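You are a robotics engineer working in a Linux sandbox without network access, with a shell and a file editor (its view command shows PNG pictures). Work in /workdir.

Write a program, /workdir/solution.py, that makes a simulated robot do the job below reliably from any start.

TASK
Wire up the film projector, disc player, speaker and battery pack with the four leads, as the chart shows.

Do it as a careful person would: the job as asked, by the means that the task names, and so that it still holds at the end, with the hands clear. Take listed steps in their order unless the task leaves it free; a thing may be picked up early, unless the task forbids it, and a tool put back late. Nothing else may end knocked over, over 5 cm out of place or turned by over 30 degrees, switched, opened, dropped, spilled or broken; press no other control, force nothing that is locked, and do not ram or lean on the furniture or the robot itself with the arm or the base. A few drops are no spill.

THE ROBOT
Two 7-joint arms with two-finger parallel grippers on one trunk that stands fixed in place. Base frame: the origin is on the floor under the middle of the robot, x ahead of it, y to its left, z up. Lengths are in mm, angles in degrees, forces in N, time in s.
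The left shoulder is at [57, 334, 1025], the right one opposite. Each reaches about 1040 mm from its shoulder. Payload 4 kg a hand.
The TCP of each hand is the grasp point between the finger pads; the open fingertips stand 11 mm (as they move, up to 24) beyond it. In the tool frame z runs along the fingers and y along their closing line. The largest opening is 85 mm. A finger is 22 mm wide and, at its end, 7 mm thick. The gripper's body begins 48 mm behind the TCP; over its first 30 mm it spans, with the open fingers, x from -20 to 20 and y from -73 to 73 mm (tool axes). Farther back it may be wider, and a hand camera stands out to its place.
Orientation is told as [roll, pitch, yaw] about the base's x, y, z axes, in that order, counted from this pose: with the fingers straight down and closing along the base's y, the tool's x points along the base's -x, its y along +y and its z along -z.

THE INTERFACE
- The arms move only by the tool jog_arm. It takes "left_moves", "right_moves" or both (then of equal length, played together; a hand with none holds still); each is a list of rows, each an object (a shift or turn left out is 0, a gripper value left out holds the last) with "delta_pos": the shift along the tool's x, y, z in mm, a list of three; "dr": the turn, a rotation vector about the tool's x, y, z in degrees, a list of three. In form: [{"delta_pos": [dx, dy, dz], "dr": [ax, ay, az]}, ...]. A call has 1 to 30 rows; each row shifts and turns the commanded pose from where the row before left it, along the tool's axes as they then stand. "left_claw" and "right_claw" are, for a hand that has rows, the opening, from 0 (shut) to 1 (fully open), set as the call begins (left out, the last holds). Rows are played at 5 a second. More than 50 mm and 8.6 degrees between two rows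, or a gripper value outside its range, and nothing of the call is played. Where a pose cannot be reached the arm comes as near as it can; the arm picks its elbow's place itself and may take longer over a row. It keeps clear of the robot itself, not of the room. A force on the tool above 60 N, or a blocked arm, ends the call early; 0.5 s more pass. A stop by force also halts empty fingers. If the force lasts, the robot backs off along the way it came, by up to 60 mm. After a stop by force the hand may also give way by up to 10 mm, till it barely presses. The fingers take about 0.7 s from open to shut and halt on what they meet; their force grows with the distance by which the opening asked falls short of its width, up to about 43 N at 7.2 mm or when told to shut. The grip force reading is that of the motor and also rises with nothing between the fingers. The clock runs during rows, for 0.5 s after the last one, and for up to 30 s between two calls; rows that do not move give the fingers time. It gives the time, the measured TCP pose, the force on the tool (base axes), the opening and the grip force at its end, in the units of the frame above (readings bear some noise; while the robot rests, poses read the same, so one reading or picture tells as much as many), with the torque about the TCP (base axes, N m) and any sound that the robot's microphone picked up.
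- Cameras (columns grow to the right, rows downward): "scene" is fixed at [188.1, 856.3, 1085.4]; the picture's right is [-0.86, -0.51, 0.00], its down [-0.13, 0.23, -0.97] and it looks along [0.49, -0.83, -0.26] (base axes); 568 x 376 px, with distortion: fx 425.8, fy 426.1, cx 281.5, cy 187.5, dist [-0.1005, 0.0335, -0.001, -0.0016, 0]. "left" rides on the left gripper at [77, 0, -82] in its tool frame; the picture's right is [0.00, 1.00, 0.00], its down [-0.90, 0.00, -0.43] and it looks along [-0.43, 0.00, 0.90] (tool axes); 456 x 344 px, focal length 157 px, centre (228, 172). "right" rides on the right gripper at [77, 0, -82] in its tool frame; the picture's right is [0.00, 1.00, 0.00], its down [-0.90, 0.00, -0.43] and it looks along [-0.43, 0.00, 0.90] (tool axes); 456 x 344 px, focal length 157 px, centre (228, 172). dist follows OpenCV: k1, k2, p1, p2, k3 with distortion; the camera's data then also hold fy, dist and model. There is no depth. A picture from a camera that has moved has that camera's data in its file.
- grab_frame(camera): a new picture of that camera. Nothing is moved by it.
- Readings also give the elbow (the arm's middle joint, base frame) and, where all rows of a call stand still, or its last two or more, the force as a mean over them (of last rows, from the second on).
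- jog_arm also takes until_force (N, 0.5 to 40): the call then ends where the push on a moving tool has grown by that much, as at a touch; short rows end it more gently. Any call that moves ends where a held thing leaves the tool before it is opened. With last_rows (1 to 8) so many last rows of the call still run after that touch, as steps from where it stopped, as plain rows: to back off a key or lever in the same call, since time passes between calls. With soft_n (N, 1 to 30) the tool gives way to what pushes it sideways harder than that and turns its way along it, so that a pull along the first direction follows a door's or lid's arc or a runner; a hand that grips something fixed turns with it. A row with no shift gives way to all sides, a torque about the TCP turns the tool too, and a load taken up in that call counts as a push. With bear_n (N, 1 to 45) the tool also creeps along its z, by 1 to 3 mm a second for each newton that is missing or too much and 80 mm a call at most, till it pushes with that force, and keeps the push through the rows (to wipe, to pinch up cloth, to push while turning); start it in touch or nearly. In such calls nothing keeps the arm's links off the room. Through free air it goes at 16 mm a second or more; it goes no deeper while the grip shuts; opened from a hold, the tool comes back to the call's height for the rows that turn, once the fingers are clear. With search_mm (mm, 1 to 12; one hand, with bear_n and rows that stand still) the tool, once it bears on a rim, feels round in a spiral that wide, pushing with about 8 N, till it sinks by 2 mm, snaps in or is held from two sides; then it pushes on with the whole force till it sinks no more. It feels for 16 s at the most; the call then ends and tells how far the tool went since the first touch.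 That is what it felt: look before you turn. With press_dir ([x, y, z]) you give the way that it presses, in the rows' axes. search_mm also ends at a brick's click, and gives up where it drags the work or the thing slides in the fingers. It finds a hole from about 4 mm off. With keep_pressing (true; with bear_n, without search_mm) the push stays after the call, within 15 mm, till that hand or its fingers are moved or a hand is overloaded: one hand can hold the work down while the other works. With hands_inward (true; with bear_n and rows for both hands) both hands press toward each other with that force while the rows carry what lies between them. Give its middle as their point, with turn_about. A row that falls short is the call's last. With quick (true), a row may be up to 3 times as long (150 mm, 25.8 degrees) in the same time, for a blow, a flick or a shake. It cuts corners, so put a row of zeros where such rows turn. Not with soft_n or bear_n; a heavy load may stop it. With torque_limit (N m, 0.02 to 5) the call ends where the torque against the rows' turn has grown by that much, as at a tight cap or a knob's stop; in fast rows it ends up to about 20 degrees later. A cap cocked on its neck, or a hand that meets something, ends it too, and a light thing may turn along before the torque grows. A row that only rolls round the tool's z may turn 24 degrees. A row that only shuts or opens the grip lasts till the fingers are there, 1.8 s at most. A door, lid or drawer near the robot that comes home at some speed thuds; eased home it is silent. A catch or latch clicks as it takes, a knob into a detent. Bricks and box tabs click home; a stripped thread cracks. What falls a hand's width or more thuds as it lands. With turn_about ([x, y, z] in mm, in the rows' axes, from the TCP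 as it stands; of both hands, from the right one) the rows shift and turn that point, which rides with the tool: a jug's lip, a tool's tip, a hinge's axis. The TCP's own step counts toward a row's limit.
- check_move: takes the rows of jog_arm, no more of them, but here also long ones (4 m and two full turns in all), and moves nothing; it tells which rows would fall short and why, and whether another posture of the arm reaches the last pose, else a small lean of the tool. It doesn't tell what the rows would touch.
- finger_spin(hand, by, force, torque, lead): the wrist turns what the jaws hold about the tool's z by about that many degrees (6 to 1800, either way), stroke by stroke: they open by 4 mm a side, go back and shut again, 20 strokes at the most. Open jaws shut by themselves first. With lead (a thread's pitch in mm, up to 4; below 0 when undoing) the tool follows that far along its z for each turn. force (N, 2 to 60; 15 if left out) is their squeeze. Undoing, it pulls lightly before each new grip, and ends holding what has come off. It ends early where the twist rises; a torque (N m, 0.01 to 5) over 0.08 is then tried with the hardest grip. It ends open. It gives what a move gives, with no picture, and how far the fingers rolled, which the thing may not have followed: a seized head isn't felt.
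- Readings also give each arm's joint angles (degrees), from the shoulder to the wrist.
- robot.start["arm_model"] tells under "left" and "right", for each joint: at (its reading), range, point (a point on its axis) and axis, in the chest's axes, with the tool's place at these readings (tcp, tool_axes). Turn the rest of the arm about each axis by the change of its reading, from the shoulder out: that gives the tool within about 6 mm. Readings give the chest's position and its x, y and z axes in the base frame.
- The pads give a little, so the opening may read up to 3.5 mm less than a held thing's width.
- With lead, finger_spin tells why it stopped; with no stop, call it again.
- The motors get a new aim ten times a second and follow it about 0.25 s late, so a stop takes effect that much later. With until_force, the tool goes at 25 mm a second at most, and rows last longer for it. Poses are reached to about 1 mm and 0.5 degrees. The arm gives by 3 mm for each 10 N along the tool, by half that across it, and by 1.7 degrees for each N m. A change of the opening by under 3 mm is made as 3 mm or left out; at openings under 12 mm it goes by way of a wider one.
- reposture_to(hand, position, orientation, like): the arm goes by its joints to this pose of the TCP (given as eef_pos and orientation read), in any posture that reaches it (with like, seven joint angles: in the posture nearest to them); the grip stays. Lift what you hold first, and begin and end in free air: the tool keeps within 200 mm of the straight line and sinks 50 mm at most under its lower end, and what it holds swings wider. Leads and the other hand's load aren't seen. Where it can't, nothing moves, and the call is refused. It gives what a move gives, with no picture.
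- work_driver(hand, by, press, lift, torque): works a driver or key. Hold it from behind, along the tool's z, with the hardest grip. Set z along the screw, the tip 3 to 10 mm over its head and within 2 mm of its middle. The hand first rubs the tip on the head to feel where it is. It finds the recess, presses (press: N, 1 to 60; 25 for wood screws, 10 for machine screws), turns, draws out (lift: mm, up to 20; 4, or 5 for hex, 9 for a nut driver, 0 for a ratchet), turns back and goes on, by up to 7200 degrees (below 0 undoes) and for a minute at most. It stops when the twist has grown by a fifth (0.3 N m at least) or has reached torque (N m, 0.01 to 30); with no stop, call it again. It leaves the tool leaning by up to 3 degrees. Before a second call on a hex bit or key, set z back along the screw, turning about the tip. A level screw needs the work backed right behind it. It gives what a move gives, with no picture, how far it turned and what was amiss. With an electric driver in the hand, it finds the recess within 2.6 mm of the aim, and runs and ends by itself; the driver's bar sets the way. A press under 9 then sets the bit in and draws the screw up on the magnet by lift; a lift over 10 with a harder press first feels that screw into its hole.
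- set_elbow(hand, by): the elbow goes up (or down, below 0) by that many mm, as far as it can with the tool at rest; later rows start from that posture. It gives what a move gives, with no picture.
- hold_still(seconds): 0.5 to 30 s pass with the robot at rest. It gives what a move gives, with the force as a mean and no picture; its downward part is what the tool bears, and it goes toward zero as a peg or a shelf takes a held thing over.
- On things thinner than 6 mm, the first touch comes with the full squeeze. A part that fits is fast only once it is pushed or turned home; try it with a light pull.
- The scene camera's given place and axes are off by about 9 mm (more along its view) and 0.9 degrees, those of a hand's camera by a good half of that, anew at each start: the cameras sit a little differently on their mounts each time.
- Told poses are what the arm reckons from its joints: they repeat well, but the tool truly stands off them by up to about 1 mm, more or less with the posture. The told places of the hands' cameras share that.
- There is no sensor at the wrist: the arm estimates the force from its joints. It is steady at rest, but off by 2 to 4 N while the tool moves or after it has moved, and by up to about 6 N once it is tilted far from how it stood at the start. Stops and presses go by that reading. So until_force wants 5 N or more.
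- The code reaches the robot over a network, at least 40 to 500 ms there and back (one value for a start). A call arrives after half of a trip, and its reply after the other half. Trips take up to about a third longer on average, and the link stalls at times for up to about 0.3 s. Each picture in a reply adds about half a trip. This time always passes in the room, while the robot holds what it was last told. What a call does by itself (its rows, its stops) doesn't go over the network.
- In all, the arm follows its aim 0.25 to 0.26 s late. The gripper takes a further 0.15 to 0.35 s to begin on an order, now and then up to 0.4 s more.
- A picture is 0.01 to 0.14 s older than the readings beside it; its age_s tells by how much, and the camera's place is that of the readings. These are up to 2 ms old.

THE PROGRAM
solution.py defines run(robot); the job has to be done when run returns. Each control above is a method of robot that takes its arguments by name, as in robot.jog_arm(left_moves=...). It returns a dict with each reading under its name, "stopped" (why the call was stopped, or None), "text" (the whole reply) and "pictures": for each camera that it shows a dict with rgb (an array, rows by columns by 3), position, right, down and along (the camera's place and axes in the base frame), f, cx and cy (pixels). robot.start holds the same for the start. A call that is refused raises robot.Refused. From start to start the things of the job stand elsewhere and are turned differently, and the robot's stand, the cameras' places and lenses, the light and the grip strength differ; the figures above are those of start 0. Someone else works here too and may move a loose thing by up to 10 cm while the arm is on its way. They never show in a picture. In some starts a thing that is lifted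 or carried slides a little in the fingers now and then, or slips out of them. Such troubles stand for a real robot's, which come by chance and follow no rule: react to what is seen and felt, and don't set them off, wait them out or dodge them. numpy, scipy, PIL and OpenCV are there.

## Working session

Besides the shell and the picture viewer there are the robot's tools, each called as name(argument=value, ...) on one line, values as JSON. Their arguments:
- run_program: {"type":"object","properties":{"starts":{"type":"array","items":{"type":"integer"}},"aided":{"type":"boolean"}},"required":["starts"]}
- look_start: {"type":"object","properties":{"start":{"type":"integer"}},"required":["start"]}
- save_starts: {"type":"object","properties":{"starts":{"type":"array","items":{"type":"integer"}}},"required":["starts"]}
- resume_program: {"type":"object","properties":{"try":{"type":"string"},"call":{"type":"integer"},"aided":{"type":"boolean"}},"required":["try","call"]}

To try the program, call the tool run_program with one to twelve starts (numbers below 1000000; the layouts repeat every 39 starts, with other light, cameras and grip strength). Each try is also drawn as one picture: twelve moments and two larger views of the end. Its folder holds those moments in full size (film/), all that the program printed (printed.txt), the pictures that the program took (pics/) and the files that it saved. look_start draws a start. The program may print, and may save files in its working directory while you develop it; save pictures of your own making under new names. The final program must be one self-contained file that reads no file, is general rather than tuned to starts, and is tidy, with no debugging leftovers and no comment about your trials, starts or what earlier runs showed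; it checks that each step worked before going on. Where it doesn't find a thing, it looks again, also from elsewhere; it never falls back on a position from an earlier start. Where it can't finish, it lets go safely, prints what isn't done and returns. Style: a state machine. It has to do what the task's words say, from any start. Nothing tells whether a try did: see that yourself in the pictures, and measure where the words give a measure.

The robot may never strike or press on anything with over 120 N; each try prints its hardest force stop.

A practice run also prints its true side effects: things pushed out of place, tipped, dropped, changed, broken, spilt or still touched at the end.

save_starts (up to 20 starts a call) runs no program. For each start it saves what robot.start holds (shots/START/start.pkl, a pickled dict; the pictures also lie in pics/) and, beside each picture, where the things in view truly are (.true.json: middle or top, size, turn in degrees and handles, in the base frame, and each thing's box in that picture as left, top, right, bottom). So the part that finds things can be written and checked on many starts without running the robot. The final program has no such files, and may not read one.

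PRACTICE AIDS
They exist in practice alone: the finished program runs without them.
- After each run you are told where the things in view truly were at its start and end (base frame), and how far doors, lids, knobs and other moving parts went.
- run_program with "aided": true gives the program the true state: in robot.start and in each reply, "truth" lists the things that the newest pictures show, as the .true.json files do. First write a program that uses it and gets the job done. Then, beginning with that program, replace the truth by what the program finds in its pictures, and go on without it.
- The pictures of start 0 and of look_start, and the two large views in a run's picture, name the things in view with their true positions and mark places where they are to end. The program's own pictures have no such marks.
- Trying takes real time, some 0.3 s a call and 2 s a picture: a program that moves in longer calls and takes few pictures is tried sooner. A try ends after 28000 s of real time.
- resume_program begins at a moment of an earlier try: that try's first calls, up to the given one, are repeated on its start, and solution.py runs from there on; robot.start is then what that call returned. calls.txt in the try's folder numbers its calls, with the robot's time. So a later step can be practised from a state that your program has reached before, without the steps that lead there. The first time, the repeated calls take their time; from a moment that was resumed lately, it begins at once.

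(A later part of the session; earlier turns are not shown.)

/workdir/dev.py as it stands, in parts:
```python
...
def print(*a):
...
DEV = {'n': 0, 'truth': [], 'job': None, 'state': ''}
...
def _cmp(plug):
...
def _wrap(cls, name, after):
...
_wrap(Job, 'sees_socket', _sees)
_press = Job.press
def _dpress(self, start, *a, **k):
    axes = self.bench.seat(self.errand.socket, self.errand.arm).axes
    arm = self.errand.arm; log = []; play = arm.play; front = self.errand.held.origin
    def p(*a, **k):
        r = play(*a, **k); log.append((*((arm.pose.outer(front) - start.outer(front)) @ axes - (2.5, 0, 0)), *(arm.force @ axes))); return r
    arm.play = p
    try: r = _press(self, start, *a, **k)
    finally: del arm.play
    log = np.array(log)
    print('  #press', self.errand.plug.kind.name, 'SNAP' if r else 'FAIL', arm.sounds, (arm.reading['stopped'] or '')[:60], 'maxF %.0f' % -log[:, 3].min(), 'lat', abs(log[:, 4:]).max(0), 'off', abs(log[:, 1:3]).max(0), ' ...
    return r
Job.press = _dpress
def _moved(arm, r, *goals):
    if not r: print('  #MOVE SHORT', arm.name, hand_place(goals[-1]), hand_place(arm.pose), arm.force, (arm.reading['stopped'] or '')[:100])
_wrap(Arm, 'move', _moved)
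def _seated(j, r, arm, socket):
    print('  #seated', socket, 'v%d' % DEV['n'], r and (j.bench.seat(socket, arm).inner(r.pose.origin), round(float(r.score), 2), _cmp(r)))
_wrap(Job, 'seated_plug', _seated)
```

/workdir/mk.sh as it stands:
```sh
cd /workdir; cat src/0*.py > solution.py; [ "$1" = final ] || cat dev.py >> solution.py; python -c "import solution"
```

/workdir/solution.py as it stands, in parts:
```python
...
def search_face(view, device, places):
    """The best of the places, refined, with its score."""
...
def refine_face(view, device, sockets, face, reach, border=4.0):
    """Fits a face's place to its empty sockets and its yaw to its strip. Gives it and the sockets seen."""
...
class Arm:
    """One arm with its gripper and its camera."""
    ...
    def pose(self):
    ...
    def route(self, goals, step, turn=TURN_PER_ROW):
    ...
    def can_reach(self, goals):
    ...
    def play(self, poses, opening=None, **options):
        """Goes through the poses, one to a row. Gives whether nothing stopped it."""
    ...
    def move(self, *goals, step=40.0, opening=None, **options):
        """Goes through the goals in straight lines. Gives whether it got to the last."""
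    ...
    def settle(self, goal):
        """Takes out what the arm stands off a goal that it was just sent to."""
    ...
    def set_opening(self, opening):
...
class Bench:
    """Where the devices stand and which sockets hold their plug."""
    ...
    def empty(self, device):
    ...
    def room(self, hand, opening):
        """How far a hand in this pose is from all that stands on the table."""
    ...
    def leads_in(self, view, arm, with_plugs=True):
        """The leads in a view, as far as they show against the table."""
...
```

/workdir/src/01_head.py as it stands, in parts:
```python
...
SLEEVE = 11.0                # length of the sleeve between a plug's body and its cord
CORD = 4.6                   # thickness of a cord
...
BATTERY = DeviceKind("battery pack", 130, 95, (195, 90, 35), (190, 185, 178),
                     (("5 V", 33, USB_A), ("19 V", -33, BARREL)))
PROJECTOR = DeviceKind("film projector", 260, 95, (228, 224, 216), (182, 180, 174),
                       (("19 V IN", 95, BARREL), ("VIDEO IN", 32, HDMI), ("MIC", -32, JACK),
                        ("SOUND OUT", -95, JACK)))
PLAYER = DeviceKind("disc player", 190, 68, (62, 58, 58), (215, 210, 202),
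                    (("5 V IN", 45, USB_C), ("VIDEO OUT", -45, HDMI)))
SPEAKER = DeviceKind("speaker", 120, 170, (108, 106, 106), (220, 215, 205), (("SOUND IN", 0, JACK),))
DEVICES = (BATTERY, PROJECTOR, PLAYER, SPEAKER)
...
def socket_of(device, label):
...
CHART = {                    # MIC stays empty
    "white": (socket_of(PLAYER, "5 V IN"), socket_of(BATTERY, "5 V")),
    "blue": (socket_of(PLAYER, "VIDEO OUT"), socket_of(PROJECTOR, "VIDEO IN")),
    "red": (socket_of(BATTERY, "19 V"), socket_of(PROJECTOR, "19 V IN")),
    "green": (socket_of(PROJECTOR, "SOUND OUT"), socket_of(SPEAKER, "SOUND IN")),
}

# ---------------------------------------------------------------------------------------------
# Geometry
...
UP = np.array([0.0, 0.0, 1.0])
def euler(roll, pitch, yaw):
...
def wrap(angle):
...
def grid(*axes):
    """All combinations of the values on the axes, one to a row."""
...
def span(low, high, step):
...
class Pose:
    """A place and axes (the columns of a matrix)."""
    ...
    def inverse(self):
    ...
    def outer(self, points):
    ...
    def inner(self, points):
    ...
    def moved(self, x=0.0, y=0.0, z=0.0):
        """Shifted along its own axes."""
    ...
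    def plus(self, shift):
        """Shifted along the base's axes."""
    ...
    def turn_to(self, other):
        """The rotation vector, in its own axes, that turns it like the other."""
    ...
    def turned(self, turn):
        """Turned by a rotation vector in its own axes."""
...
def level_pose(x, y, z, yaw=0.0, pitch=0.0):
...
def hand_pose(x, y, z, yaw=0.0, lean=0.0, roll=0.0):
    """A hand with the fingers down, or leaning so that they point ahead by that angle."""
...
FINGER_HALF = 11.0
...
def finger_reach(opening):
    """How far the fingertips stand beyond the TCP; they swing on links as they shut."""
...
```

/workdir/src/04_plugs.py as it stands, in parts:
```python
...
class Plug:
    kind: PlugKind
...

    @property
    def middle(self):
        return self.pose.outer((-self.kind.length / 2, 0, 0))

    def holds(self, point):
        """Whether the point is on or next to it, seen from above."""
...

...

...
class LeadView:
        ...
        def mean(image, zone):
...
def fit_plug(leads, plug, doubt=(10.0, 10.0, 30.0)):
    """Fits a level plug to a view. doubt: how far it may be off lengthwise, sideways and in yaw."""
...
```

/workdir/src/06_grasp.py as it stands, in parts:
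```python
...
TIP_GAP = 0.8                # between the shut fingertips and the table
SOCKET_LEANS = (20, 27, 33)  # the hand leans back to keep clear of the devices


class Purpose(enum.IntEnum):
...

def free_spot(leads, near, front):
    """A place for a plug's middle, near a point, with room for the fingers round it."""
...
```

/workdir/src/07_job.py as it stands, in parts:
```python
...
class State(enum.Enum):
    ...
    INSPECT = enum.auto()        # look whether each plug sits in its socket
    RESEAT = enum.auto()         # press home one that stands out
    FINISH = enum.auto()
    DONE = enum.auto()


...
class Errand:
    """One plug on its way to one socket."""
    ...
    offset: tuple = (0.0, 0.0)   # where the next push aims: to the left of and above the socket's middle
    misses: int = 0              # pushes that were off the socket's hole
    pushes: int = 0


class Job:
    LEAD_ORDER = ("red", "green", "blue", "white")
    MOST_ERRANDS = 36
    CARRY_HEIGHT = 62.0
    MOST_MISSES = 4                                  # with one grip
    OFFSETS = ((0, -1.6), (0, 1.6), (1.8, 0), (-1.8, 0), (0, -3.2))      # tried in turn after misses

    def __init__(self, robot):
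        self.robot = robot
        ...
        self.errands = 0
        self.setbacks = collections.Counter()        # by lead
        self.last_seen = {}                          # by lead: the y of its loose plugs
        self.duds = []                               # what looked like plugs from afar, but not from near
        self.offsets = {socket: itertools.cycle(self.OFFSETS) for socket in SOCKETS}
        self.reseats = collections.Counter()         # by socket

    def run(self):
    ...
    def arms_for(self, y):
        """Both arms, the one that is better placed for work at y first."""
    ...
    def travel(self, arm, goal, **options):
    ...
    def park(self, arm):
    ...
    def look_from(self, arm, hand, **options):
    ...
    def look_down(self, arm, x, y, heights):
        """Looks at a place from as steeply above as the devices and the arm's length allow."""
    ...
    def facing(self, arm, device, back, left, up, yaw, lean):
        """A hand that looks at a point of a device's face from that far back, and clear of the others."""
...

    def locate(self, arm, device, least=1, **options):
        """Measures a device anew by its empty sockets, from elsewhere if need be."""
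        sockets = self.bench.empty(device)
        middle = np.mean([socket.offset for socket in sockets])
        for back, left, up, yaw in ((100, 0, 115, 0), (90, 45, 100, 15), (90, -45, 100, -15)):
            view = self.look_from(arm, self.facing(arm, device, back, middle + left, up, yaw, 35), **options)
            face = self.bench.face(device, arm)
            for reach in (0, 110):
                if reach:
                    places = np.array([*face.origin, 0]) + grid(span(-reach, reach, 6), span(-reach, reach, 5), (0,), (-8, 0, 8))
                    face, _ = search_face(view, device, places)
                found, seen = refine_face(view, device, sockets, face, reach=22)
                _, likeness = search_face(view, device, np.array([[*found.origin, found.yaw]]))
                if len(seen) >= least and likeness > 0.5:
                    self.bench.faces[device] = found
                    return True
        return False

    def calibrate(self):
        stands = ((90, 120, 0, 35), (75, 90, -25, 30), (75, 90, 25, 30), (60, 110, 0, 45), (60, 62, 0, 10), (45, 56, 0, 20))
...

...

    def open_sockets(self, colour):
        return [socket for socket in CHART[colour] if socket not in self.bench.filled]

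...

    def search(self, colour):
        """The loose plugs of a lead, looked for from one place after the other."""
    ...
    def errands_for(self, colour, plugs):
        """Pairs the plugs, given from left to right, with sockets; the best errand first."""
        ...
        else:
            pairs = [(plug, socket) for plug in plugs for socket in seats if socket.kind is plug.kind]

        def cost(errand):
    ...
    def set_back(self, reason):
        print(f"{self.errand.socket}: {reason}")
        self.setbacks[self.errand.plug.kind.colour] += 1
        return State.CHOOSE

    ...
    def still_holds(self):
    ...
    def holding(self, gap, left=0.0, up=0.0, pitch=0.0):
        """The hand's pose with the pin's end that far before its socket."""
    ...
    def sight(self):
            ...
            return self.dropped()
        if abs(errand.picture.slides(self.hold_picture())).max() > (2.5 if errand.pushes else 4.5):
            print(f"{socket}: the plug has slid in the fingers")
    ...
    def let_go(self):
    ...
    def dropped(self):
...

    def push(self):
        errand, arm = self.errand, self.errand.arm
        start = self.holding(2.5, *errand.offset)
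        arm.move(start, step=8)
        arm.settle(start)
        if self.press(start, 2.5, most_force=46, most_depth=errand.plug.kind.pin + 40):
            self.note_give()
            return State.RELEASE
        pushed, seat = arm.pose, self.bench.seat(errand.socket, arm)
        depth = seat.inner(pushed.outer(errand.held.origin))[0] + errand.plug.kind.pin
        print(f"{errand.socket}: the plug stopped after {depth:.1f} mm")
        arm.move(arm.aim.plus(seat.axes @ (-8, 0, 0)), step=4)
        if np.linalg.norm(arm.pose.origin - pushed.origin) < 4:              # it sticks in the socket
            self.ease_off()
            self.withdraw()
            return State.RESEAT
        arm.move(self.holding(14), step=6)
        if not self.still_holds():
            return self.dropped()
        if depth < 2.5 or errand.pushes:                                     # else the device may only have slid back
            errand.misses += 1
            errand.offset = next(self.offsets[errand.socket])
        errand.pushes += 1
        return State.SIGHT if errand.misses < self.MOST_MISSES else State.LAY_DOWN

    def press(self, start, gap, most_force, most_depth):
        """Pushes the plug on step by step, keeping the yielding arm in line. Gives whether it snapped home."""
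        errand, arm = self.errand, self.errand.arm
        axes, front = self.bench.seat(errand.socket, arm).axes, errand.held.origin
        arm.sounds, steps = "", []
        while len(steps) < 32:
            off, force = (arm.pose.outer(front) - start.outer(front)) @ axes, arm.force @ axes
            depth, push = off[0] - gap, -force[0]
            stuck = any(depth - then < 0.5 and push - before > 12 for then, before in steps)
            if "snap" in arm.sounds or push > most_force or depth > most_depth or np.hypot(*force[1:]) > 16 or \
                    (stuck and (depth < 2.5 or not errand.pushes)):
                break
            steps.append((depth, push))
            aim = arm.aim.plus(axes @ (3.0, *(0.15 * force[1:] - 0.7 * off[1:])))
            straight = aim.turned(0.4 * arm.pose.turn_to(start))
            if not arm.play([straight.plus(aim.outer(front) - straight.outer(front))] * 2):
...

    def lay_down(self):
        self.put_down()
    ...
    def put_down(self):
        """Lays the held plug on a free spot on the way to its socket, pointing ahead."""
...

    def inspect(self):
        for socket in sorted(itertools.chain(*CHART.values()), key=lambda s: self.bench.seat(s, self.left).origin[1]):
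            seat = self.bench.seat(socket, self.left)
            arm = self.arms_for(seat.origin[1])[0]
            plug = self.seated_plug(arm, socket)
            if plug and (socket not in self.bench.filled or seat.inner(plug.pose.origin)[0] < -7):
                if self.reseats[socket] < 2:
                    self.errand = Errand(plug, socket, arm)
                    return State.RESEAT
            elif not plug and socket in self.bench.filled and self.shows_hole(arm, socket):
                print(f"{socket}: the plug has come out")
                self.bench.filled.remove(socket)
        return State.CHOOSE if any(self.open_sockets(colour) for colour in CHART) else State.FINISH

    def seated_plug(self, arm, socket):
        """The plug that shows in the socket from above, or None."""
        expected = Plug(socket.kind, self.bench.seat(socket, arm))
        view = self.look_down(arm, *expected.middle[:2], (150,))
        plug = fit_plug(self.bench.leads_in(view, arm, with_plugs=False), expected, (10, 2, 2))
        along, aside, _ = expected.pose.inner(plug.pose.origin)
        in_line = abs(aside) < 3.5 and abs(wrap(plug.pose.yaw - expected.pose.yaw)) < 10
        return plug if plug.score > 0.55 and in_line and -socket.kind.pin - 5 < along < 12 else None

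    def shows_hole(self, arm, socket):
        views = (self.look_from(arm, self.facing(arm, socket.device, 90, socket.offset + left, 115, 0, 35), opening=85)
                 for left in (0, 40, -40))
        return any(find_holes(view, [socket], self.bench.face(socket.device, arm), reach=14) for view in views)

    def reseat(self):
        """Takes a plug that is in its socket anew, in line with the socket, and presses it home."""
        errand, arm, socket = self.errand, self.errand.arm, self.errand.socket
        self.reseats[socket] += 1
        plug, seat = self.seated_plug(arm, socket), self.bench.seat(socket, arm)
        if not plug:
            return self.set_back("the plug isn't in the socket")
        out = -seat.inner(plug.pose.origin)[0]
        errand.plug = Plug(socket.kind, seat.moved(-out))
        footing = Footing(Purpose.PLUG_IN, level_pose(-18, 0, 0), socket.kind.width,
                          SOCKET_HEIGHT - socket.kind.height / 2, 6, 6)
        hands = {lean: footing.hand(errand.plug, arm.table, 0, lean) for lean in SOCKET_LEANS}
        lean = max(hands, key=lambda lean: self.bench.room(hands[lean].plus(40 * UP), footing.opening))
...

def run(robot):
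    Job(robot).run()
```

```bash
cd /workdir && cat t25.py dv.py sum.py; python t25.py 2>&1 | tail -40 | cut -c1-220
```

```text
from dv import *
import re,collections
R=collections.defaultdict(list)
for run in sorted(glob.glob('runs/013_start*')):
    r=run.split('/')[1]; seen=set()
    for l in open(run+'/dev.txt'):
        m=re.match(r'  #seated (.*) of the (.*) v(\d+) ',l)
        if not m: continue
        s=[s for s in SOCKETS if s.label==m[1] and s.device.name==m[2]][0]
        if s in seen: continue
        seen.add(s)
        d=load(r,int(m[3])); b=d['bench']; v=d['v']
        e=Plug(s.kind,b.seat(s,d['A']))
        p=fit_plug(b.leads_in(v,d['A'],with_plugs=False),e,(10,2,2))
        al=e.pose.inner(p.pose.origin)
        tp=[t for t in d['truth'] if t['name']==s.kind.colour+' plug' and abs(t['centre'][2]-776)<3 and abs(t['centre'][1]-e.middle[1])<8]
        fe=tface(s.device,d['T']).inner(e.pose.origin)[0] if s.device.name in d['T'] else 99
        R[str(s)].append('%s:%.1f(%.1f)%s%.2f'%(r[9:],al[0],fe,'' if tp else '!',p.score))
for k,v in R.items(): print(k,*v)
import glob, pickle, json, time
src=''.join(open(f).read() for f in sorted(glob.glob('/workdir/src/0[1-9]*.py')))
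exec(compile(src,'src','exec'))
from mont import mont
np.set_printoptions(precision=2,suppress=True,linewidth=160)
def snapview(path,hand,mount=None):
    d=pickle.load(open(path,'rb')); l=d['last']
    return View(d['pic'],Pose(np.array(l[hand+'_eef_pos']),euler(*l[hand+'_orientation'])@FINGERS_DOWN),l[hand+'_grip_width'],mount)
S9=(1,4,7,12,16,18,19,23,28,32,35,38)
def tface(d,T):
    t=T[d.name]; yaw=t['yaw']+90
    return level_pose(*t['centre'][:2],740,yaw).moved(-t['size'][1]/2)
def dsolids(T,m=8):
    return [tface(d,T).outer(grid((-m,160),(-d.width/2-m,d.width/2+m),(0,d.height+m))) for d in DEVICES if d.name in T]
def tplugs(T):
    out=[]
    for k,t in T.items():
        if isinstance(k,tuple):
            kind=[q for q in KINDS if q.width==t['size'][0] and k[0].startswith(q.colour)][0]
            out.append(Plug(kind,level_pose(*t['centre'],t['yaw']+90).moved(t['size'][2]/2-kind.pin)))
    return out
def draw(v,plugs,sc=2,im=None):
    im=cv2.resize(np.clip(v.rgb if im is None else im,0,255).astype(np.uint8),None,fx=sc,fy=sc,interpolation=cv2.INTER_CUBIC)
    for p in plugs:
        for s in p.solids():
            cv2.polylines(im,[cv2.convexHull(np.round(((v.project(s)+.5)*sc-.5)*16).astype(np.int32))],True,(255,0,255),1,cv2.LINE_AA,4)
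    return np.ascontiguousarray(im[::-1,::-1])
def shareim(L):
    return sum(L.shares[c][...,None]*np.array(rgb) for c,rgb in dict(white=(255,255,255),blue=(40,80,255),red=(255,0,0),green=(0,255,0)).items())*(0.35+0.65*L.open[...,None])
def load(run,n):
    d=pickle.load(open(f'/workdir/runs/{run}'+'/v%03d.pkl'%n,'rb'))
    v=View(d['pic'],Pose(*d['hand']),d['opening'],d['mount'])
    b=Bench(); b.faces={q:level_pose(*d['faces'][q.name]) for q in DEVICES if q.name in d['faces']}
    b.filled={s for s in SOCKETS if (s.device.name,s.label) in d['filled']}
    class A: table=d['table']
    d['v']=v; d['bench']=b; d['A']=A
    d['T']={(t['name'] if 'plug' not in t['name'] else (t['name'],tuple(t['centre']))):t for t in d['truth']}
    return d
def crop(v,im,point,sc,r=(40,50)):
    u,w=v.project(point); H,W=v.rgb.shape[:2]; u=int((W-1-u)*sc); w=int((H-1-w)*sc)
    im=np.pad(im,((r[1]*sc,)*2,(r[0]*sc,)*2,(0,0)))
    return im[max(w,0):max(w,0)+2*r[1]*sc,max(u,0):max(u,0)+2*r[0]*sc]
import glob,sys,re,collections
for f in sorted(glob.glob(f'runs/{sys.argv[1]}_start*/dev.txt')):
    L=open(f).read().splitlines()
    ev=collections.Counter(l for l in L if not l.startswith('  #') and 'plugged in' not in l)
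    print(f.split('/')[1], L[-1][-12:], '|', L[-2][:60])
    for l,c in ev.items(): print('    ',c,l[:110])
    for l in L:
        if 'SHORT' in l or ('#press' in l and ('FAIL' in l or 'stopped' in l)): print('      ',l[3:int(sys.argv[2]) if len(sys.argv)>2 else 170])
SOUND IN of the speaker 1:0.6(-1.4)0.63 12:-1.6(-0.5)0.78 16:-2.2(2.1)0.86 18:-2.1(-1.0)0.78 19:-0.2(1.3)0.71 23:-5.1(0.6)0.84 28:-0.4(-0.7)0.64 32:-6.9(5.7)0.87 35:-1.6(0.1)0.82 38:-2.6(-0.2)0.85 4:-2.4(-1.3)0.85 7:-3.2
SOUND OUT of the film projector 1:0.4(0.4)0.88 12:-0.5(-0.4)0.89 16:1.2(-1.0)0.90 18:0.1(-0.7)0.90 19:-0.1(2.0)0.67 23:0.3(-2.0)0.90 28:-3.5(1.7)0.87 32:-0.0(0.4)0.88 35:0.5(1.4)0.88 38:-0.1(-0.6)0.91 4:0.1(-0.8)0.90 7:0
VIDEO IN of the film projector 1:0.5(-0.3)0.93 12:-1.9(-0.4)0.94 16:-0.5(1.5)0.94 18:1.4(0.3)0.93 19:-0.3(1.9)0.93 23:-1.0(-1.2)0.92 28:-3.7(5.1)0.90 32:0.4(0.5)0.93 35:-0.6(1.3)0.93 38:0.7(-0.7)0.93 4:-1.3(-0.4)0.92 7:-
19 V IN of the film projector 1:-0.6(-0.6)0.88 12:-0.7(-0.4)0.87 16:-2.9(2.8)0.89 18:0.1(0.8)0.90 19:-0.8(1.8)0.87 23:0.2(-0.8)0.89 32:-0.2(0.6)0.90 35:-1.2(1.2)0.90 38:-0.2(-0.8)0.90 4:-0.5(-0.2)0.88 7:-0.2(-1.4)0.86
19 V of the battery pack 1:-0.9(-0.5)0.87 12:0.1(-0.5)0.89 16:0.3(-0.9)0.90 18:-0.3(-1.3)0.89 19:-4.4(4.6)0.88 23:-0.5(0.2)0.91 32:2.1(-3.1)0.88 35:-0.3(0.3)0.92 38:-1.5(1.0)0.90 4:-4.4(0.5)0.86 7:-2.6(0.2)0.89
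5 V of the battery pack 1:28.7(-1.6)!0.00 12:-0.2(-0.3)0.77 16:-2.8(-0.8)0.87 18:-2.3(-1.2)0.86 19:-1.2(0.3)0.89 23:-4.1(1.3)0.85 32:1.8(-3.0)0.81 35:-1.6(0.1)0.84 38:-2.2(0.1)0.91 4:-2.1(-2.1)0.84 7:-5.4(2.9)0.88
VIDEO OUT of the disc player 1:-0.7(0.6)0.94 12:-0.3(0.5)0.94 16:-0.6(-1.1)0.93 18:-0.2(-0.8)0.93 19:-0.2(0.8)0.94 23:-0.7(0.4)0.93 32:-0.3(0.8)0.92 35:-0.4(-0.1)0.93 38:-1.1(0.3)0.93 4:-0.0(-1.6)0.92 7:-0.7(-0.8)0.94
5 V IN of the disc player 1:-1.0(-0.7)0.86 12:-2.0(0.0)0.88 16:-2.1(-1.6)0.89 18:-1.5(-1.2)0.89 19:-0.0(-0.3)0.84 23:-2.4(0.1)0.89 32:-2.0(-0.5)0.90 35:-1.9(-0.3)0.91 38:-2.4(0.2)0.90 4:27.4(-2.0)!0.00 7:-1.6(-1.4)0.90
```

```bash
cd /workdir; cat lay.py | head -30; ls shots | wc -l; grep -ho "heard[^,]*" runs/015_start*/calls.txt | sort | uniq -c | head; head -c 600 runs/015_start2/calls.txt; ls runs/015_start2 | grep -v "^v" 
```

```text
import json,glob,numpy as np
for s in range(39):
    T={}
    for f in glob.glob(f'shots/{s}/**/*.true.json',recursive=True):
        j=json.load(open(f))
        for t in (j if isinstance(j,list) else j.get('things',j.get('truth'))):
            T[(t['name'],tuple(np.round(t['centre'])))]=t
    out=[]
    for c in ('white','blue','red','green'):
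        out.append(c[0]+':'+' '.join('%s(%d,%d)'%({13:'C',17:'A'}.get(t['size'][0],''),*t['centre'][:2]) for k,t in sorted(T.items(),key=lambda kt:-kt[0][1][1]) if k[0]==c+' plug'))
    f=[t for k,t in T.items() if k[0]=='film projector']
    print(s,[(int(t['centre'][0]-80),int(t['centre'][1]+95)) for t in f],' '.join(out))
39
1 1.6 s jog_arm
2 1.7 s grab_frame
3 5.3 s jog_arm
4 7.1 s jog_arm
5 7.2 s grab_frame
6 9.1 s jog_arm
7 9.3 s grab_frame
8 12.5 s jog_arm
9 12.7 s grab_frame
10 14.5 s jog_arm
11 14.7 s grab_frame
12 16.9 s jog_arm
13 17.0 s grab_frame
14 18.9 s jog_arm
15 19.1 s grab_frame
16 22.6 s jog_arm
17 24.2 s jog_arm
18 24.4 s grab_frame
19 26.9 s jog_arm
20 27.1 s grab_frame
21 29.0 s jog_arm
22 29.2 s grab_frame
23 31.4 s jog_arm
24 31.5 s grab_frame
25 34.0 s jog_arm
26 34.1 s grab_frame
27 36.5 s jog_arm
28 37.7 s jog_arm
29 37.9 s grab_frame
30 40.4 s jog_arm
31 40.5 s grab_frame
32 43.2 s jog_arcalls.txt
dev.txt
film
film.png
pics
printed.txt
solution.py
```

```bash
cd /workdir && python lay.py | cut -c1-110
```

```text
0 [] w:C(537,439) A(560,301) b:(654,166) (648,-104) r:(686,26) (651,-57) g:(654,-197) (640,-296)
1 [(691, 0)] w:C(580,393) A(584,253) b:(499,122) (531,-147) r:(592,-31) (604,-120) g:(630,-306) (618,-406)
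2 [] w:C(597,424) A(611,285) b:(569,96) (539,-172) r:(621,-18) (584,-100) g:(627,-261) (602,-358)
3 [] w:C(573,381) A(597,244) b:(569,184) (478,-70) r:(639,-139) (616,-226) g:(539,-271) (590,-357)
4 [] w:C(715,469) A(668,337) b:(601,212) (619,-58) r:(659,-104) (674,-193) g:(671,-145) (663,-244)
5 [] w:C(561,482) A(550,343) b:(541,282) (492,17) r:(628,-11) (608,-99) g:(530,-157) (555,-254)
6 [(691, 0)] w:C(529,402) A(564,266) b:(584,215) (562,-54) r:(596,-115) (581,-203) g:(627,-169) (619,-269)
7 [] w:C(644,293) A(592,162) b:(629,218) (619,-52) r:(658,-123) (665,-213) g:(590,-170) (561,-266)
8 [] w:C(532,419) A(588,290) b:(505,217) (606,-33) r:(598,-105) (613,-194) g:(607,-238) (592,-337)
9 [(691, 0)] w:C(485,389) A(518,253) b:(580,203) (518,-59) r:(607,-110) (586,-197) g:(572,-261) (575,-361)
10 [] w:C(599,422) A(602,282) b:(591,200) (583,-70) r:(565,-117) (575,-206) g:(607,-262) (574,-357)
11 [(691, 0)] w:C(614,440) A(533,326) b:(619,207) (538,-50) r:(598,-101) (600,-191) g:(564,-253) (539,-349)
12 [(691, 0)] w:C(488,388) A(515,250) b:(564,130) (534,-139) r:(637,-134) (620,-223) g:(564,-286) (589,-383)
13 [(741, 50)] w:C(628,351) A(625,211) b:(654,281) (569,25) r:(688,-57) (679,-146) g:(624,-222) (637,-321)
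14 [(691, 50)] w:C(541,487) A(558,348) b:(636,276) (528,29) r:(616,-50) (600,-138) g:(618,-246) (561,-328)
15 [] w:C(624,432) A(585,297) b:(629,221) (653,-47) r:(647,-8) (634,-97) g:(677,-221) (706,-317)
16 [] w:C(681,370) A(674,230) b:(613,122) (655,-145) r:(656,-108) (662,-198) g:(654,-340) (662,-440)
17 [] w:C(622,445) A(576,313) b:(582,254) (616,-14) r:(685,-16) (681,-106) g:(658,-202) (623,-296)
18 [] w:C(610,273) A(539,152) b:(659,129) (611,-137) r:(652,-210) (663,-299) g:(586,-259) (650,-346)
19 [] w:C(614,463) A(634,324) b:(546,189) (507,-79) r:(605,-132) (624,-220) g:(533,-237) (516,-335)
20 [] w:C(480,316) A(552,196) b:(575,123) (610,-145) r:(613,-195) (606,-285) g:(537,-229) (529,-322)
21 [] w:C(535,415) A(594,288) b:(573,227) (631,-37) r:(614,-133) (584,-218) g:(570,-263) (587,-362)
22 [(691, -50)] w:C(567,375) A(525,242) b:(519,173) (582,-89) r:(639,-49) (639,-139) g:(543,-201) (488,-285)
23 [(691, 0)] w:C(535,305) A(541,163) b:(578,207) (618,-60) r:(551,-87) (566,-166) g:(588,-259) (633,-348)
24 [(691, 100)] w:C(577,555) A(573,415) b:(557,323) (592,56) r:(573,-5) (593,-93) g:(600,-135) (595,-235)
25 [] w:C(507,323) A(515,184) b:(616,213) (615,-57) r:(568,-110) (553,-199) g:(574,-274) (621,-362)
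26 [] w:C(525,398) A(523,258) b:(586,110) (571,-159) r:(596,-12) (552,-90) g:(538,-232) (504,-326)
27 [] w:C(609,366) A(528,252) b:(603,107) (639,-160) r:(631,19) (637,-70) g:(646,-261) (667,-359)
28 [] w:C(691,525) A(656,389) b:(567,294) (611,28) r:(684,-5) (637,-82) g:(564,-149) (608,-238)
29 [] w:C(615,374) A(636,236) b:(579,190) (514,-77) r:(608,4) (627,-84) g:(526,-240) (569,-330)
30 [] w:C(534,430) A(569,294) b:(610,113) (603,-157) r:(575,-112) (567,-201) g:(580,-287) (579,-386)
31 [] w:C(534,424) A(519,285) b:(516,131) (549,-138) r:(626,-84) (628,-174) g:(554,-241) (508,-329)
32 [(691, 0)] w:C(511,425) A(528,286) b:(577,209) (501,-50) r:(585,-121) (576,-211) g:(617,-325) (636,-423)
33 [(741, 0)] w:C(644,400) A(630,261) b:(568,100) (661,-153) r:(646,-107) (651,-197) g:(562,-233) (605,-323)
34 [(691, 0)] w:C(624,391) A(577,259) b:(631,113) (538,-141) r:(617,-6) (623,-96) g:(570,-291) (596,-388)
35 [(691, 0)] w:C(567,313) A(580,174) b:(502,224) (608,-24) r:(616,-119) (611,-208) g:(611,-161) (608,-260)
36 [] w:C(487,193) A(510,55) b:(620,118) (496,-122) r:(632,-122) (627,-211) g:(612,-257) (598,-356)
37 [(691, 0)] w:C(577,429) A(625,298) b:(512,199) (623,-47) r:(585,-119) (591,-209) g:(601,-272) (628,-369)
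38 [] w:C(621,347) A(607,207) b:(586,97) (531,-168) r:(609,-215) (583,-302) g:(595,-425) (638,-515)
```

```bash
cd /workdir && cp -r src tmp/src_before_rock && python - <<'EOF'
import re
p='src/07_job.py'; s=open(p).read()
def rep(a,b,cnt=1):
    global s
    assert s.count(a)==cnt,(a,s.count(a))
    s=s.replace(a,b)
def between(a,b,new):
    global s
    i=s.index(a); j=s.index(b,i)
    s=s[:i]+new+s[j:]

rep('''    RESEAT = enum.auto()         # press home one that stands out
''','''    RESEAT = enum.auto()         # press home one that may not be fast
''')
rep('''    misses: int = 0              # pushes that were off the socket's hole
    pushes: int = 0
''','''    misses: int = 0              # pushes that were off the socket's hole
''')
rep('''    MOST_ERRANDS = 36
''','''    MOST_ERRANDS = 40
''')
rep('''(0, -3.2))      # tried in turn after misses
''','''(0, -3.2))      # tried in turn after misses
    ROCKING = (0.5, 1, 0.5, 0, -0.5, -1, -0.5, 0)    # heights that a plug which goes hard is taken through
''')
rep('''        self.setbacks = collections.Counter()        # by lead
''','''        self.setbacks = collections.Counter()        # by socket
''')
rep('''        self.reseats = collections.Counter()         # by socket
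''','''        self.latched = set()                         # the sockets whose plug was heard to snap home
        self.reseats = collections.Counter()         # by socket, since a loose plug was last taken
''')
between('''    def locate(self''','''    def calibrate(self)''','''    def locate(self, arm, device, least=1, **options):
        """Measures a device anew by its strip and by at least so many empty sockets, from elsewhere if need be."""
        sockets = self.bench.empty(device)
        middle = np.mean([socket.offset for socket in sockets] or [0])
        for back, left, up, yaw in ((100, 0, 115, 0), (90, 45, 100, 15), (90, -45, 100, -15)):
            view = self.look_from(arm, self.facing(arm, device, back, middle + left, up, yaw, 35), **options)
            face = self.bench.face(device, arm)
            for reach in (0, 110):
                if reach:
                    shifts = grid(span(-reach, reach, 6), span(-reach, reach, 5), (0,), (-8, 0, 8))
                    face, _ = search_face(view, device, shifts + (*face.origin, 0))
                found, seen = refine_face(view, device, sockets, face, reach=22)
                pattern, likeness = search_face(view, device, np.array([[*found.origin, found.yaw]]))
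                if len(seen) >= least and likeness > 0.5 and (seen or np.linalg.norm(pattern.origin - found.origin) < 6):
                    self.bench.faces[device] = found
                    return True
        return False

''')
between('''    def open_sockets(self''','''    def search(self''','''    def open_sockets(self, colour=None):
        return [socket for socket in CHART.get(colour, WIRED) if socket not in self.bench.filled]

    def rank(self, socket):
        """What keeps failing waits. So does the player: its two cords, once fast, hang over other plugs."""
        return self.setbacks[socket] // 3, socket.device is PLAYER, self.LEAD_ORDER.index(socket.kind.colour)

    def choose(self):
        self.errand = None
        if not self.open_sockets():
            return State.INSPECT
        self.errands += 1
        if self.errands > self.MOST_ERRANDS:
            return State.FINISH
        colour = min(self.open_sockets(), key=self.rank).kind.colour
        errands = self.errands_for(colour, self.search(colour))
        if not errands:
            print(f"No loose {colour} plug is in sight.")
            self.setbacks.update(self.open_sockets(colour) * (1 if self.duds else 3))
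            self.duds = []
            return State.INSPECT
        self.errand = min(errands, key=lambda errand: self.rank(errand.socket))
        return State.APPROACH

''')
rep('''            pairs = [(plug, socket) for plug in plugs for socket in seats if socket.kind is plug.kind]
''','''            pairs = [(plug, min((socket for socket in seats if socket.kind is plug.kind),
                                key=lambda socket: abs(seats[socket][1] - plug.middle[1]))) for plug in plugs]
''')
rep('''        self.setbacks[self.errand.plug.kind.colour] += 1
''','''        self.setbacks[self.errand.socket] += 1
''')
rep('''        self.duds = []
        if footing.purpose is not Purpose.PLUG_IN:''','''        self.duds = []
        self.reseats.clear()
        if footing.purpose is not Purpose.PLUG_IN:''')
rep('(2.5 if errand.pushes else 4.5)','(2.5 if errand.misses else 4.5)')
between('''    def push(self)''','''    def lay_down(self)''','''    def push(self):
        errand, arm = self.errand, self.errand.arm
        start = self.holding(2.5, *errand.offset)
        arm.move(start, step=8)
        arm.settle(start)
        depth, _ = self.press(start, rock=1.7, most_force=23, most_depth=errand.plug.kind.pin + 40)
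        if errand.socket in self.latched or depth > 4:
            return State.RELEASE
        print(f"{errand.socket}: the plug has missed the hole")
        arm.move(self.holding(14), step=6)
        if not self.still_holds():
            return self.dropped()
        errand.misses += 1
        errand.offset = next(self.offsets[errand.socket])
        return State.SIGHT if errand.misses < self.MOST_MISSES else State.LAY_DOWN

    def depth(self):
        """How far the held plug's pin is in its socket."""
        errand, arm = self.errand, self.errand.arm
        return self.bench.seat(errand.socket, arm).inner(arm.pose.outer(errand.held.origin))[0] + errand.plug.kind.pin

    def press(self, start, rock, most_force, most_depth):
        """Pushes the plug on from start until it snaps home. Gives how deep it went and the hardest push.

        Once it is in the hole and goes hard it is rocked up and down, so that it can't stay cocked.
        """
        errand, arm = self.errand, self.errand.arm
        ahead = self.bench.seat(errand.socket, arm).axes[:, 0]
        lifts = itertools.cycle(rock * np.array(self.ROCKING))
        arm.sounds, steps, line, spare = "", [], start, len(self.ROCKING)
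        while spare and len(steps) < 50 and "snap" not in arm.sounds:
            depth, push = self.depth(), -arm.force @ ahead
            on_rim = depth < 2.5 and any(depth - then < 0.5 and push - before > 12 for then, before in steps)
            steps.append((depth, push))
            if on_rim or depth > most_depth or np.linalg.norm(arm.force + push * ahead) > 22:
                break
            advance = 3.0
            if depth > 2.5 and push > 12:
                line, advance = start.plus(next(lifts) * UP), 1.5
            if max(push, 1.1 * (arm.aim.origin - arm.pose.origin) @ ahead) > most_force:
                advance, spare = 0.0, spare - 1
            if not self.steer(line, advance, sag=0.2 * advance * (push > 4)):
                break
        arm.play(arm.route([arm.pose], step=8))                              # takes the load off the arm
        if "snap" in arm.sounds:
            self.latched.add(errand.socket)
        return self.depth(), max(push for _, push in steps)

    def steer(self, line, advance, sag):
        """Sets the arm's aim ahead, and takes out what the yielding arm lets the plug stray from its line."""
        arm, front = self.errand.arm, self.errand.held.origin
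        axes = self.bench.seat(self.errand.socket, arm).axes
        for step in ((advance, 0, sag), (0, 0, 0)):
            stray = (arm.pose.outer(front) - line.outer(front) - 0.2 * arm.force) @ axes * (0, 1, 1)
            if "snap" not in arm.sounds and (any(step) or abs(stray).max() > 0.6):
                aim = arm.aim.plus(axes @ (step - 0.75 * stray))
                straight = aim.turned(0.4 * arm.pose.turn_to(line))
                if not arm.play([straight.plus(aim.outer(front) - straight.outer(front))] * 2):
                    return False
        return True

    def release(self):
        errand, arm, device = self.errand, self.errand.arm, self.errand.socket.device
        given = self.depth() - errand.plug.kind.pin                          # by a device that has slid back
        if given > 1.5 and errand.socket in self.latched:
            self.bench.faces[device] = self.bench.faces[device].moved(given)
        axes = self.bench.faces[device].axes
        self.let_go()
        arm.move(arm.aim.plus(axes @ (-4, 0, 25)), arm.aim.plus(axes @ (-20, 0, 60)), step=30)
        self.bench.filled.add(errand.socket)
        if errand.socket not in self.latched:
            print(f"{errand.socket}: the plug hasn't snapped home")
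            self.errand = Errand(None, errand.socket, arm)
            return State.RESEAT
        print(f"{errand.socket}: plugged in")
        return State.CHOOSE

''')
between('''    def inspect(self)''','''def run(robot)''','''    def inspect(self):
        for device in sorted(DEVICES, key=lambda device: self.bench.faces[device].origin[1]):
            arm = self.arms_for(self.bench.faces[device].origin[1])[0]
            self.locate(arm, device, least=0)
            for socket in (socket for socket in WIRED if socket.device is device):
                plug = self.seated_plug(arm, socket)
                if socket in self.latched:
                    doubtful = not self.is_home(plug, self.bench.seat(socket, arm)) and not self.reseats[socket]
                else:
                    doubtful = (plug or socket in self.bench.filled) and self.reseats[socket] < 3
                if doubtful:
                    self.errand = Errand(None, socket, arm)
                    return State.RESEAT
        return State.CHOOSE if self.open_sockets() else State.FINISH

    def seated_plug(self, arm, socket):
        """The plug that shows in the socket from above, or None."""
        expected = Plug(socket.kind, self.bench.seat(socket, arm))
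        view = self.look_down(arm, *expected.middle[:2], (150,))
        plug = fit_plug(self.bench.leads_in(view, arm, with_plugs=False), expected, (10, 2, 2))
        along, aside, _ = expected.pose.inner(plug.pose.origin)
        in_line = abs(aside) < 8 and abs(wrap(plug.pose.yaw - expected.pose.yaw)) < 30
        return plug if plug.score > 0.55 and in_line and -socket.kind.pin - 5 < along < 12 else None

    @staticmethod
    def is_home(plug, seat):
        return plug and seat.inner(plug.pose.origin)[0] > -4.5 and abs(wrap(plug.pose.yaw - seat.yaw)) < 7

    def reseat(self):
        """Takes a plug that is in its socket by its sleeve, where the fingers can't slip, and presses it home."""
        errand, arm, socket = self.errand, self.errand.arm, self.errand.socket
        self.reseats[socket] += 1
        self.bench.filled.add(socket)
        self.locate(arm, socket.device, least=0)
        seat = self.bench.seat(socket, arm)
        errand.plug = self.seated_plug(arm, socket) or Plug(socket.kind, seat.moved(-3))
        self.bench.filled.remove(socket)
        straight = seat.moved(min(0.0, seat.inner(errand.plug.pose.origin)[0]))
        held = next((held for held in sleeve_grips(socket.kind, arm.side)
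                     if has_room_for_sleeve(straight @ held.inverse(), self.bench)
                     and arm.can_reach([straight @ held.inverse()])), None)
        if held is None:
            self.bench.filled.add(socket)
            return self.set_back("there is no room to press the plug home")
        start = straight @ held.inverse()
        hand = start.plus(errand.plug.sleeve - Plug(socket.kind, straight).sleeve)
        self.travel(arm, hand.moved(z=-45), opening=SLEEVE_OPENING)
        arm.move(hand, step=10, until_force=14)
        arm.set_opening(0)
        is_in = arm.opening > CORD + 0.6
        if is_in:
            errand.held = held
            start = start.plus(1.2 * (socket not in self.latched) * UP)      # a plug that isn't fast hangs down
            arm.move(start, step=4)
            _, push = self.press(start, rock=2.8, most_force=36, most_depth=self.depth() + 24)
            is_in = "snap" in arm.sounds or push > 8
        arm.set_opening(SLEEVE_OPENING)
        arm.move(arm.aim.moved(z=-55), step=20)
        if not is_in:
            self.latched.discard(socket)
            return self.set_back("the plug isn't in the socket")
        self.bench.filled.add(socket)
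        print(f"{socket}: pressed home" if socket in self.latched else f"{socket}: the plug still hasn't snapped home")
        return State.CHOOSE

    def finish(self):
        if self.errand and self.errand.grasp and self.errand.held:
            self.put_down()
        for arm in (self.left, self.right):
            if arm.opening < SLEEVE_OPENING - 5:
                arm.set_opening(SLEEVE_OPENING)
            self.park(arm)
        for socket in WIRED:
            if socket not in self.latched:
                print(f"Not done: {socket}", "holds a plug that may not be fast" if socket in self.bench.filled else "is empty")
        if self.latched == set(WIRED):
            print("All four leads are plugged in.")
        return State.DONE


''')
open(p,'w').write(s)

p='src/01_head.py'; s=open(p).read()
rep('''socket_of(SPEAKER, "SOUND IN")),
}
''','''socket_of(SPEAKER, "SOUND IN")),
}
WIRED = tuple(itertools.chain(*CHART.values()))
''')
open(p,'w').write(s)

p='src/04_plugs.py'; s=open(p).read()
rep('''    def holds(self, point):''','''    @property
    def sleeve(self):
        return self.pose.outer((-self.kind.length - SLEEVE / 2, 0, 0))

    def holds(self, point):''')
open(p,'w').write(s)

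p='src/06_grasp.py'; s=open(p).read()
rep('''SOCKET_LEANS = (20, 27, 33)  # the hand leans back to keep clear of the devices
''','''SOCKET_LEANS = (20, 27, 33)  # the hand leans back to keep clear of the devices
SLEEVE_OPENING = 27.0
''')
rep('''def free_spot(''','''def sleeve_grips(kind, side):
    """Yields poses of a plug in the tool frame, with the fingers on its sleeve just behind its body.

    The first ones lean far back and to the side, where the wrist bears a push best.
    """
    for lean, roll in ((40, -25 * side), (40, 25 * side), (40, 0), (33, 0), (25, 0)):
        hand = Pose(np.array([-kind.length - 4.0, 0, 0]), euler(roll, 0, 0) @ hand_pose(0, 0, 0, 0, lean).axes)
        yield hand.moved(FINGER_HALF, 0, 3 - finger_reach(7)).inverse()


def has_room_for_sleeve(hand, bench):
    return all(bench.room(pose, SLEEVE_OPENING) > 3 for pose in (hand.plus((10, 0, 0)), hand.moved(z=-25), hand.moved(z=-50)))


def free_spot(''')
open(p,'w').write(s)

p='dev.py'; s=open(p).read()
between('_press = Job.press','def _moved','''_press = Job.press
def _dpress(self, start, *a, **k):
    axes = self.bench.seat(self.errand.socket, self.errand.arm).axes
    arm = self.errand.arm; log = []; steer = self.steer; front = self.errand.held.origin
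    def p(*a, **k):
        r = steer(*a, **k); log.append((self.depth(), *((arm.pose.outer(front) - start.outer(front)) @ axes)[1:], *(arm.force @ axes))); return r
    self.steer = p
    try: r = _press(self, start, *a, **k)
    finally: del self.steer
    log = np.array(log)
    print('  #press', self.errand.plug.kind.name, 'SNAP' if 'snap' in arm.sounds else 'FAIL', arm.sounds, (arm.reading['stopped'] or '')[:60], 'w', arm.opening, 'maxF %.0f' % -log[:, 3].min(), 'lat', abs(log[:, 4:]).max(0), 'off', abs(log[:, 1:3]).max(0), ' '.join('%.1f:%.0f(%.1f)' % (l[0], -l[3], l[2]) for l in log))
    return r
Job.press = _dpress
_play = Arm.play
def _dplay(self, *a, **k):
    n = len(self.sounds); r = _play(self, *a, **k)
    if self.sounds[n:].replace('snap', '').strip(" []',") or ('snap' in self.sounds[n:] and DEV['state'] not in ('push', 'reseat')): print('  #HEARD', DEV['state'], self.sounds[n:], 't=%.0f' % self.reading['t'])
    return r
Arm.play = _dplay
def _located(j, r, arm, device):
    f = j.bench.faces.get(device); t = [t for t in DEV['truth'] if t['name'] == device.name]
    tf = t and level_pose(*t[0]['centre'][:2], 740, t[0]['yaw'] + 90).moved(-t[0]['size'][1] / 2)
    DEV['state'] != 'survey' and print('  #locate', device.name, r, 'v%d' % DEV['n'], np.array([*f.origin[:2], f.yaw]), tf and np.array([*tf.origin[:2], tf.yaw]))
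_wrap(Job, 'locate', _located)
''')
s=s.replace("r and (j.bench.seat(socket, arm).inner(r.pose.origin), round(float(r.score), 2), _cmp(r)))","r and (j.bench.seat(socket, arm).inner(r.pose.origin), round(wrap(r.pose.yaw - j.bench.seat(socket, arm).yaw)), round(float(r.score), 2), _cmp(r)))")
open(p,'w').write(s)
EOF
cp dev.py dev_full.py; sh mk.sh; python - <<'EOF'
import sys; sys.path.insert(0,'/workdir')
from solution import *
b=Bench(); b.faces={PLAYER:level_pose(680,320,740),BATTERY:level_pose(680,130,740),PROJECTOR:level_pose(680,-95,740),SPEAKER:level_pose(680,-315,740)}
class A: table=740
for s in WIRED:
    b.filled=set(WIRED)-{s}; seat=b.seat(s,A); side=1 if seat.origin[1]>0 else -1
    import builtins
    builtins.print(s,[ [round(b.room(p,27)) for p in (h.plus((10,0,0)),h.moved(z=-25),h.moved(z=-50))] for h in (seat@q.inverse() for q in sleeve_grips(s.kind,side))])
EOF
```

```text
5 V IN of the disc player [[18, 45, 61], [18, 38, 51], [18, 45, 61], [19, 42, 56], [19, 40, 51]]
5 V of the battery pack [[18, 45, 61], [8, 28, 36], [18, 40, 52], [19, 40, 53], [19, 40, 50]]
VIDEO OUT of the disc player [[19, 42, 56], [19, 46, 62], [19, 46, 62], [20, 43, 57], [20, 41, 52]]
VIDEO IN of the film projector [[19, 44, 62], [6, 26, 34], [19, 37, 50], [20, 38, 51], [20, 38, 51]]
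19 V of the battery pack [[7, 27, 36], [19, 45, 61], [19, 38, 52], [20, 39, 52], [20, 39, 51]]
19 V IN of the film projector [[3, 22, 32], [19, 40, 60], [19, 33, 47], [20, 33, 48], [20, 34, 49]]
SOUND OUT of the film projector [[19, 46, 62], [19, 46, 62], [19, 46, 62], [20, 43, 57], [20, 41, 51]]
SOUND IN of the speaker [[19, 46, 62], [19, 46, 62], [19, 46, 62], [20, 43, 57], [20, 41, 51]]
```

```bash
cd /workdir && cat >> dev.py <<'EOF'
Job.is_home = staticmethod(lambda plug, seat: False)
EOF
sh mk.sh
```

```text
(no output)
```

run_program(starts=[8,10,2,15], aided=true)

```text
start 8: the program ran to its end; ended at 1170 s after 927 calls; force stops 0; side effects: none; picture: runs/020_start8/film.png
truly, at the start (base frame, mm): white lead middle [475.0, 318.0, 742.0]; white plug middle [532.0, 419.0, 744.0], turned -67.0 degrees; white plug middle [588.0, 290.0, 745.0], turned -67.0 degrees; blue lead middle [458.0, 53.0, 742.0]; blue plug middle [505.0, 217.0, 746.0], turned -68.0 degrees; blue plug middle [606.0, -33.0, 746.0], turned -68.0 degrees; red lead middle [520.0, -164.0, 742.0]; red plug middle [598.0, -105.0, 746.0], turned -80.0 degrees; red plug middle [613.0, -194.0, 746.0], turned -80.0 degrees; green lead middle [510.0, -275.0, 742.0]; green plug middle [607.0, -238.0, 745.0], turned -98.0 degrees; green plug middle [592.0, -337.0, 745.0], turned -98.0 degrees; battery pack middle [760.0, 130.0, 788.0], turned -90.0 degrees; speaker middle [760.0, -315.0, 825.0], turned -90.0 degrees
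truly, at the end (base frame, mm): white lead middle [583.0, 262.0, 755.0]; white plug middle [665.0, 366.0, 775.0], turned -90.0 degrees; white plug middle [666.0, 164.0, 775.0], turned -91.0 degrees; blue lead middle [578.0, 108.0, 754.0]; blue plug middle [666.0, 276.0, 776.0], turned -90.0 degrees; blue plug middle [666.0, -62.0, 776.0], turned -93.0 degrees; red lead middle [582.0, 49.0, 762.0]; red plug middle [666.0, 97.0, 776.0], turned -89.0 degrees; red plug middle [666.0, 0.0, 776.0], turned -90.0 degrees; green lead middle [582.0, -250.0, 762.0]; green plug middle [669.0, -189.0, 776.0], turned -90.0 degrees; green plug middle [669.0, -315.0, 776.0], turned -90.0 degrees
All four leads are plugged in.

start 10: the program ran to its end; ended at 1133 s after 940 calls; force stops 0; side effects: none; picture: runs/020_start10/film.png
truly, at the start (base frame, mm): white lead middle [508.0, 350.0, 742.0]; white plug middle [599.0, 422.0, 744.0], turned -89.0 degrees; white plug middle [602.0, 282.0, 745.0], turned -89.0 degrees; blue lead middle [482.0, 69.0, 742.0]; blue plug middle [591.0, 200.0, 746.0], turned -92.0 degrees; blue plug middle [583.0, -70.0, 746.0], turned -92.0 degrees; red lead middle [484.0, -171.0, 742.0]; red plug middle [565.0, -117.0, 746.0], turned -84.0 degrees; red plug middle [575.0, -206.0, 746.0], turned -84.0 degrees; green lead middle [505.0, -280.0, 742.0]; green plug middle [607.0, -262.0, 745.0], turned -109.0 degrees; green plug middle [574.0, -357.0, 745.0], turned -109.0 degrees; battery pack middle [760.0, 130.0, 788.0], turned -90.0 degrees; disc player middle [760.0, 320.0, 774.0], turned -90.0 degrees
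truly, at the end (base frame, mm): white lead middle [583.0, 261.0, 758.0]; white plug middle [665.0, 366.0, 776.0], turned -90.0 degrees; white plug middle [666.0, 163.0, 776.0], turned -90.0 degrees; blue lead middle [581.0, 107.0, 753.0]; blue plug middle [666.0, 276.0, 776.0], turned -91.0 degrees; blue plug middle [666.0, -63.0, 776.0], turned -90.0 degrees; red lead middle [582.0, 50.0, 763.0]; red plug middle [667.0, 97.0, 776.0], turned -89.0 degrees; red plug middle [667.0, 0.0, 776.0], turned -90.0 degrees; green lead middle [582.0, -249.0, 761.0]; green plug middle [669.0, -190.0, 776.0], turned -90.0 degrees; green plug middle [669.0, -315.0, 776.0], turned -90.0 degrees
All four leads are plugged in.

start 2: the program ran to its end; ended at 1232 s after 961 calls; force stops 0; side effects: none; picture: runs/020_start2/film.png
truly, at the start (base frame, mm): white lead middle [512.0, 346.0, 742.0]; white plug middle [597.0, 424.0, 744.0], turned -85.0 degrees; white plug middle [611.0, 285.0, 745.0], turned -85.0 degrees; blue lead middle [450.0, -26.0, 741.0]; blue plug middle [569.0, 96.0, 746.0], turned -96.0 degrees; blue plug middle [539.0, -172.0, 746.0], turned -96.0 degrees; red lead middle [524.0, -23.0, 742.0]; red plug middle [621.0, -18.0, 746.0], turned -114.0 degrees; red plug middle [584.0, -100.0, 746.0], turned -114.0 degrees; green lead middle [527.0, -287.0, 742.0]; green plug middle [627.0, -261.0, 745.0], turned -104.0 degrees; green plug middle [602.0, -358.0, 745.0], turned -104.0 degrees; battery pack middle [760.0, 130.0, 788.0], turned -90.0 degrees; disc player middle [760.0, 320.0, 774.0], turned -90.0 degrees
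truly, at the end (base frame, mm): white lead middle [584.0, 260.0, 755.0]; white plug middle [665.0, 366.0, 775.0], turned -90.0 degrees; white plug middle [666.0, 163.0, 776.0], turned -90.0 degrees; blue lead middle [579.0, 106.0, 755.0]; blue plug middle [666.0, 276.0, 776.0], turned -90.0 degrees; blue plug middle [666.0, -63.0, 776.0], turned -90.0 degrees; red lead middle [582.0, 52.0, 760.0]; red plug middle [666.0, 97.0, 775.0], turned -92.0 degrees; red plug middle [667.0, 0.0, 776.0], turned -90.0 degrees; green lead middle [581.0, -250.0, 762.0]; green plug middle [669.0, -190.0, 776.0], turned -90.0 degrees
All four leads are plugged in.

start 15: the program ran to its end; ended at 1085 s after 903 calls; force stops 0; side effects: none; picture: runs/020_start15/film.png
truly, at the start (base frame, mm): white lead middle [516.0, 391.0, 742.0]; white plug middle [624.0, 432.0, 744.0], turned -107.0 degrees; white plug middle [585.0, 297.0, 745.0], turned -107.0 degrees; blue lead middle [535.0, 79.0, 743.0]; blue plug middle [629.0, 221.0, 746.0], turned -85.0 degrees; blue plug middle [653.0, -47.0, 746.0], turned -87.0 degrees; red lead middle [555.0, -39.0, 742.0]; red plug middle [647.0, -8.0, 746.0], turned -99.0 degrees; red plug middle [634.0, -97.0, 746.0], turned -99.0 degrees; green lead middle [605.0, -295.0, 742.0]; green plug middle [677.0, -221.0, 745.0], turned -73.0 degrees; green plug middle [706.0, -317.0, 745.0], turned -73.0 degrees; battery pack middle [780.0, 228.0, 788.0], turned -90.0 degrees
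truly, at the end (base frame, mm): white lead middle [632.0, 365.0, 760.0]; white plug middle [715.0, 465.0, 776.0], turned -89.0 degrees; white plug middle [716.0, 263.0, 776.0], turned -93.0 degrees; blue lead middle [628.0, 210.0, 758.0]; blue plug middle [716.0, 375.0, 776.0], turned -90.0 degrees; blue plug middle [716.0, 37.0, 776.0], turned -90.0 degrees; red lead middle [633.0, 147.0, 758.0]; red plug middle [717.0, 196.0, 776.0], turned -90.0 degrees; red plug middle [717.0, 100.0, 776.0], turned -90.0 degrees; green lead middle [631.0, -150.0, 762.0]; green plug middle [719.0, -90.0, 776.0], turned -90.0 degrees; green plug middle [719.0, -215.0, 776.0], turned -90.0 degrees
All four leads are plugged in.
```

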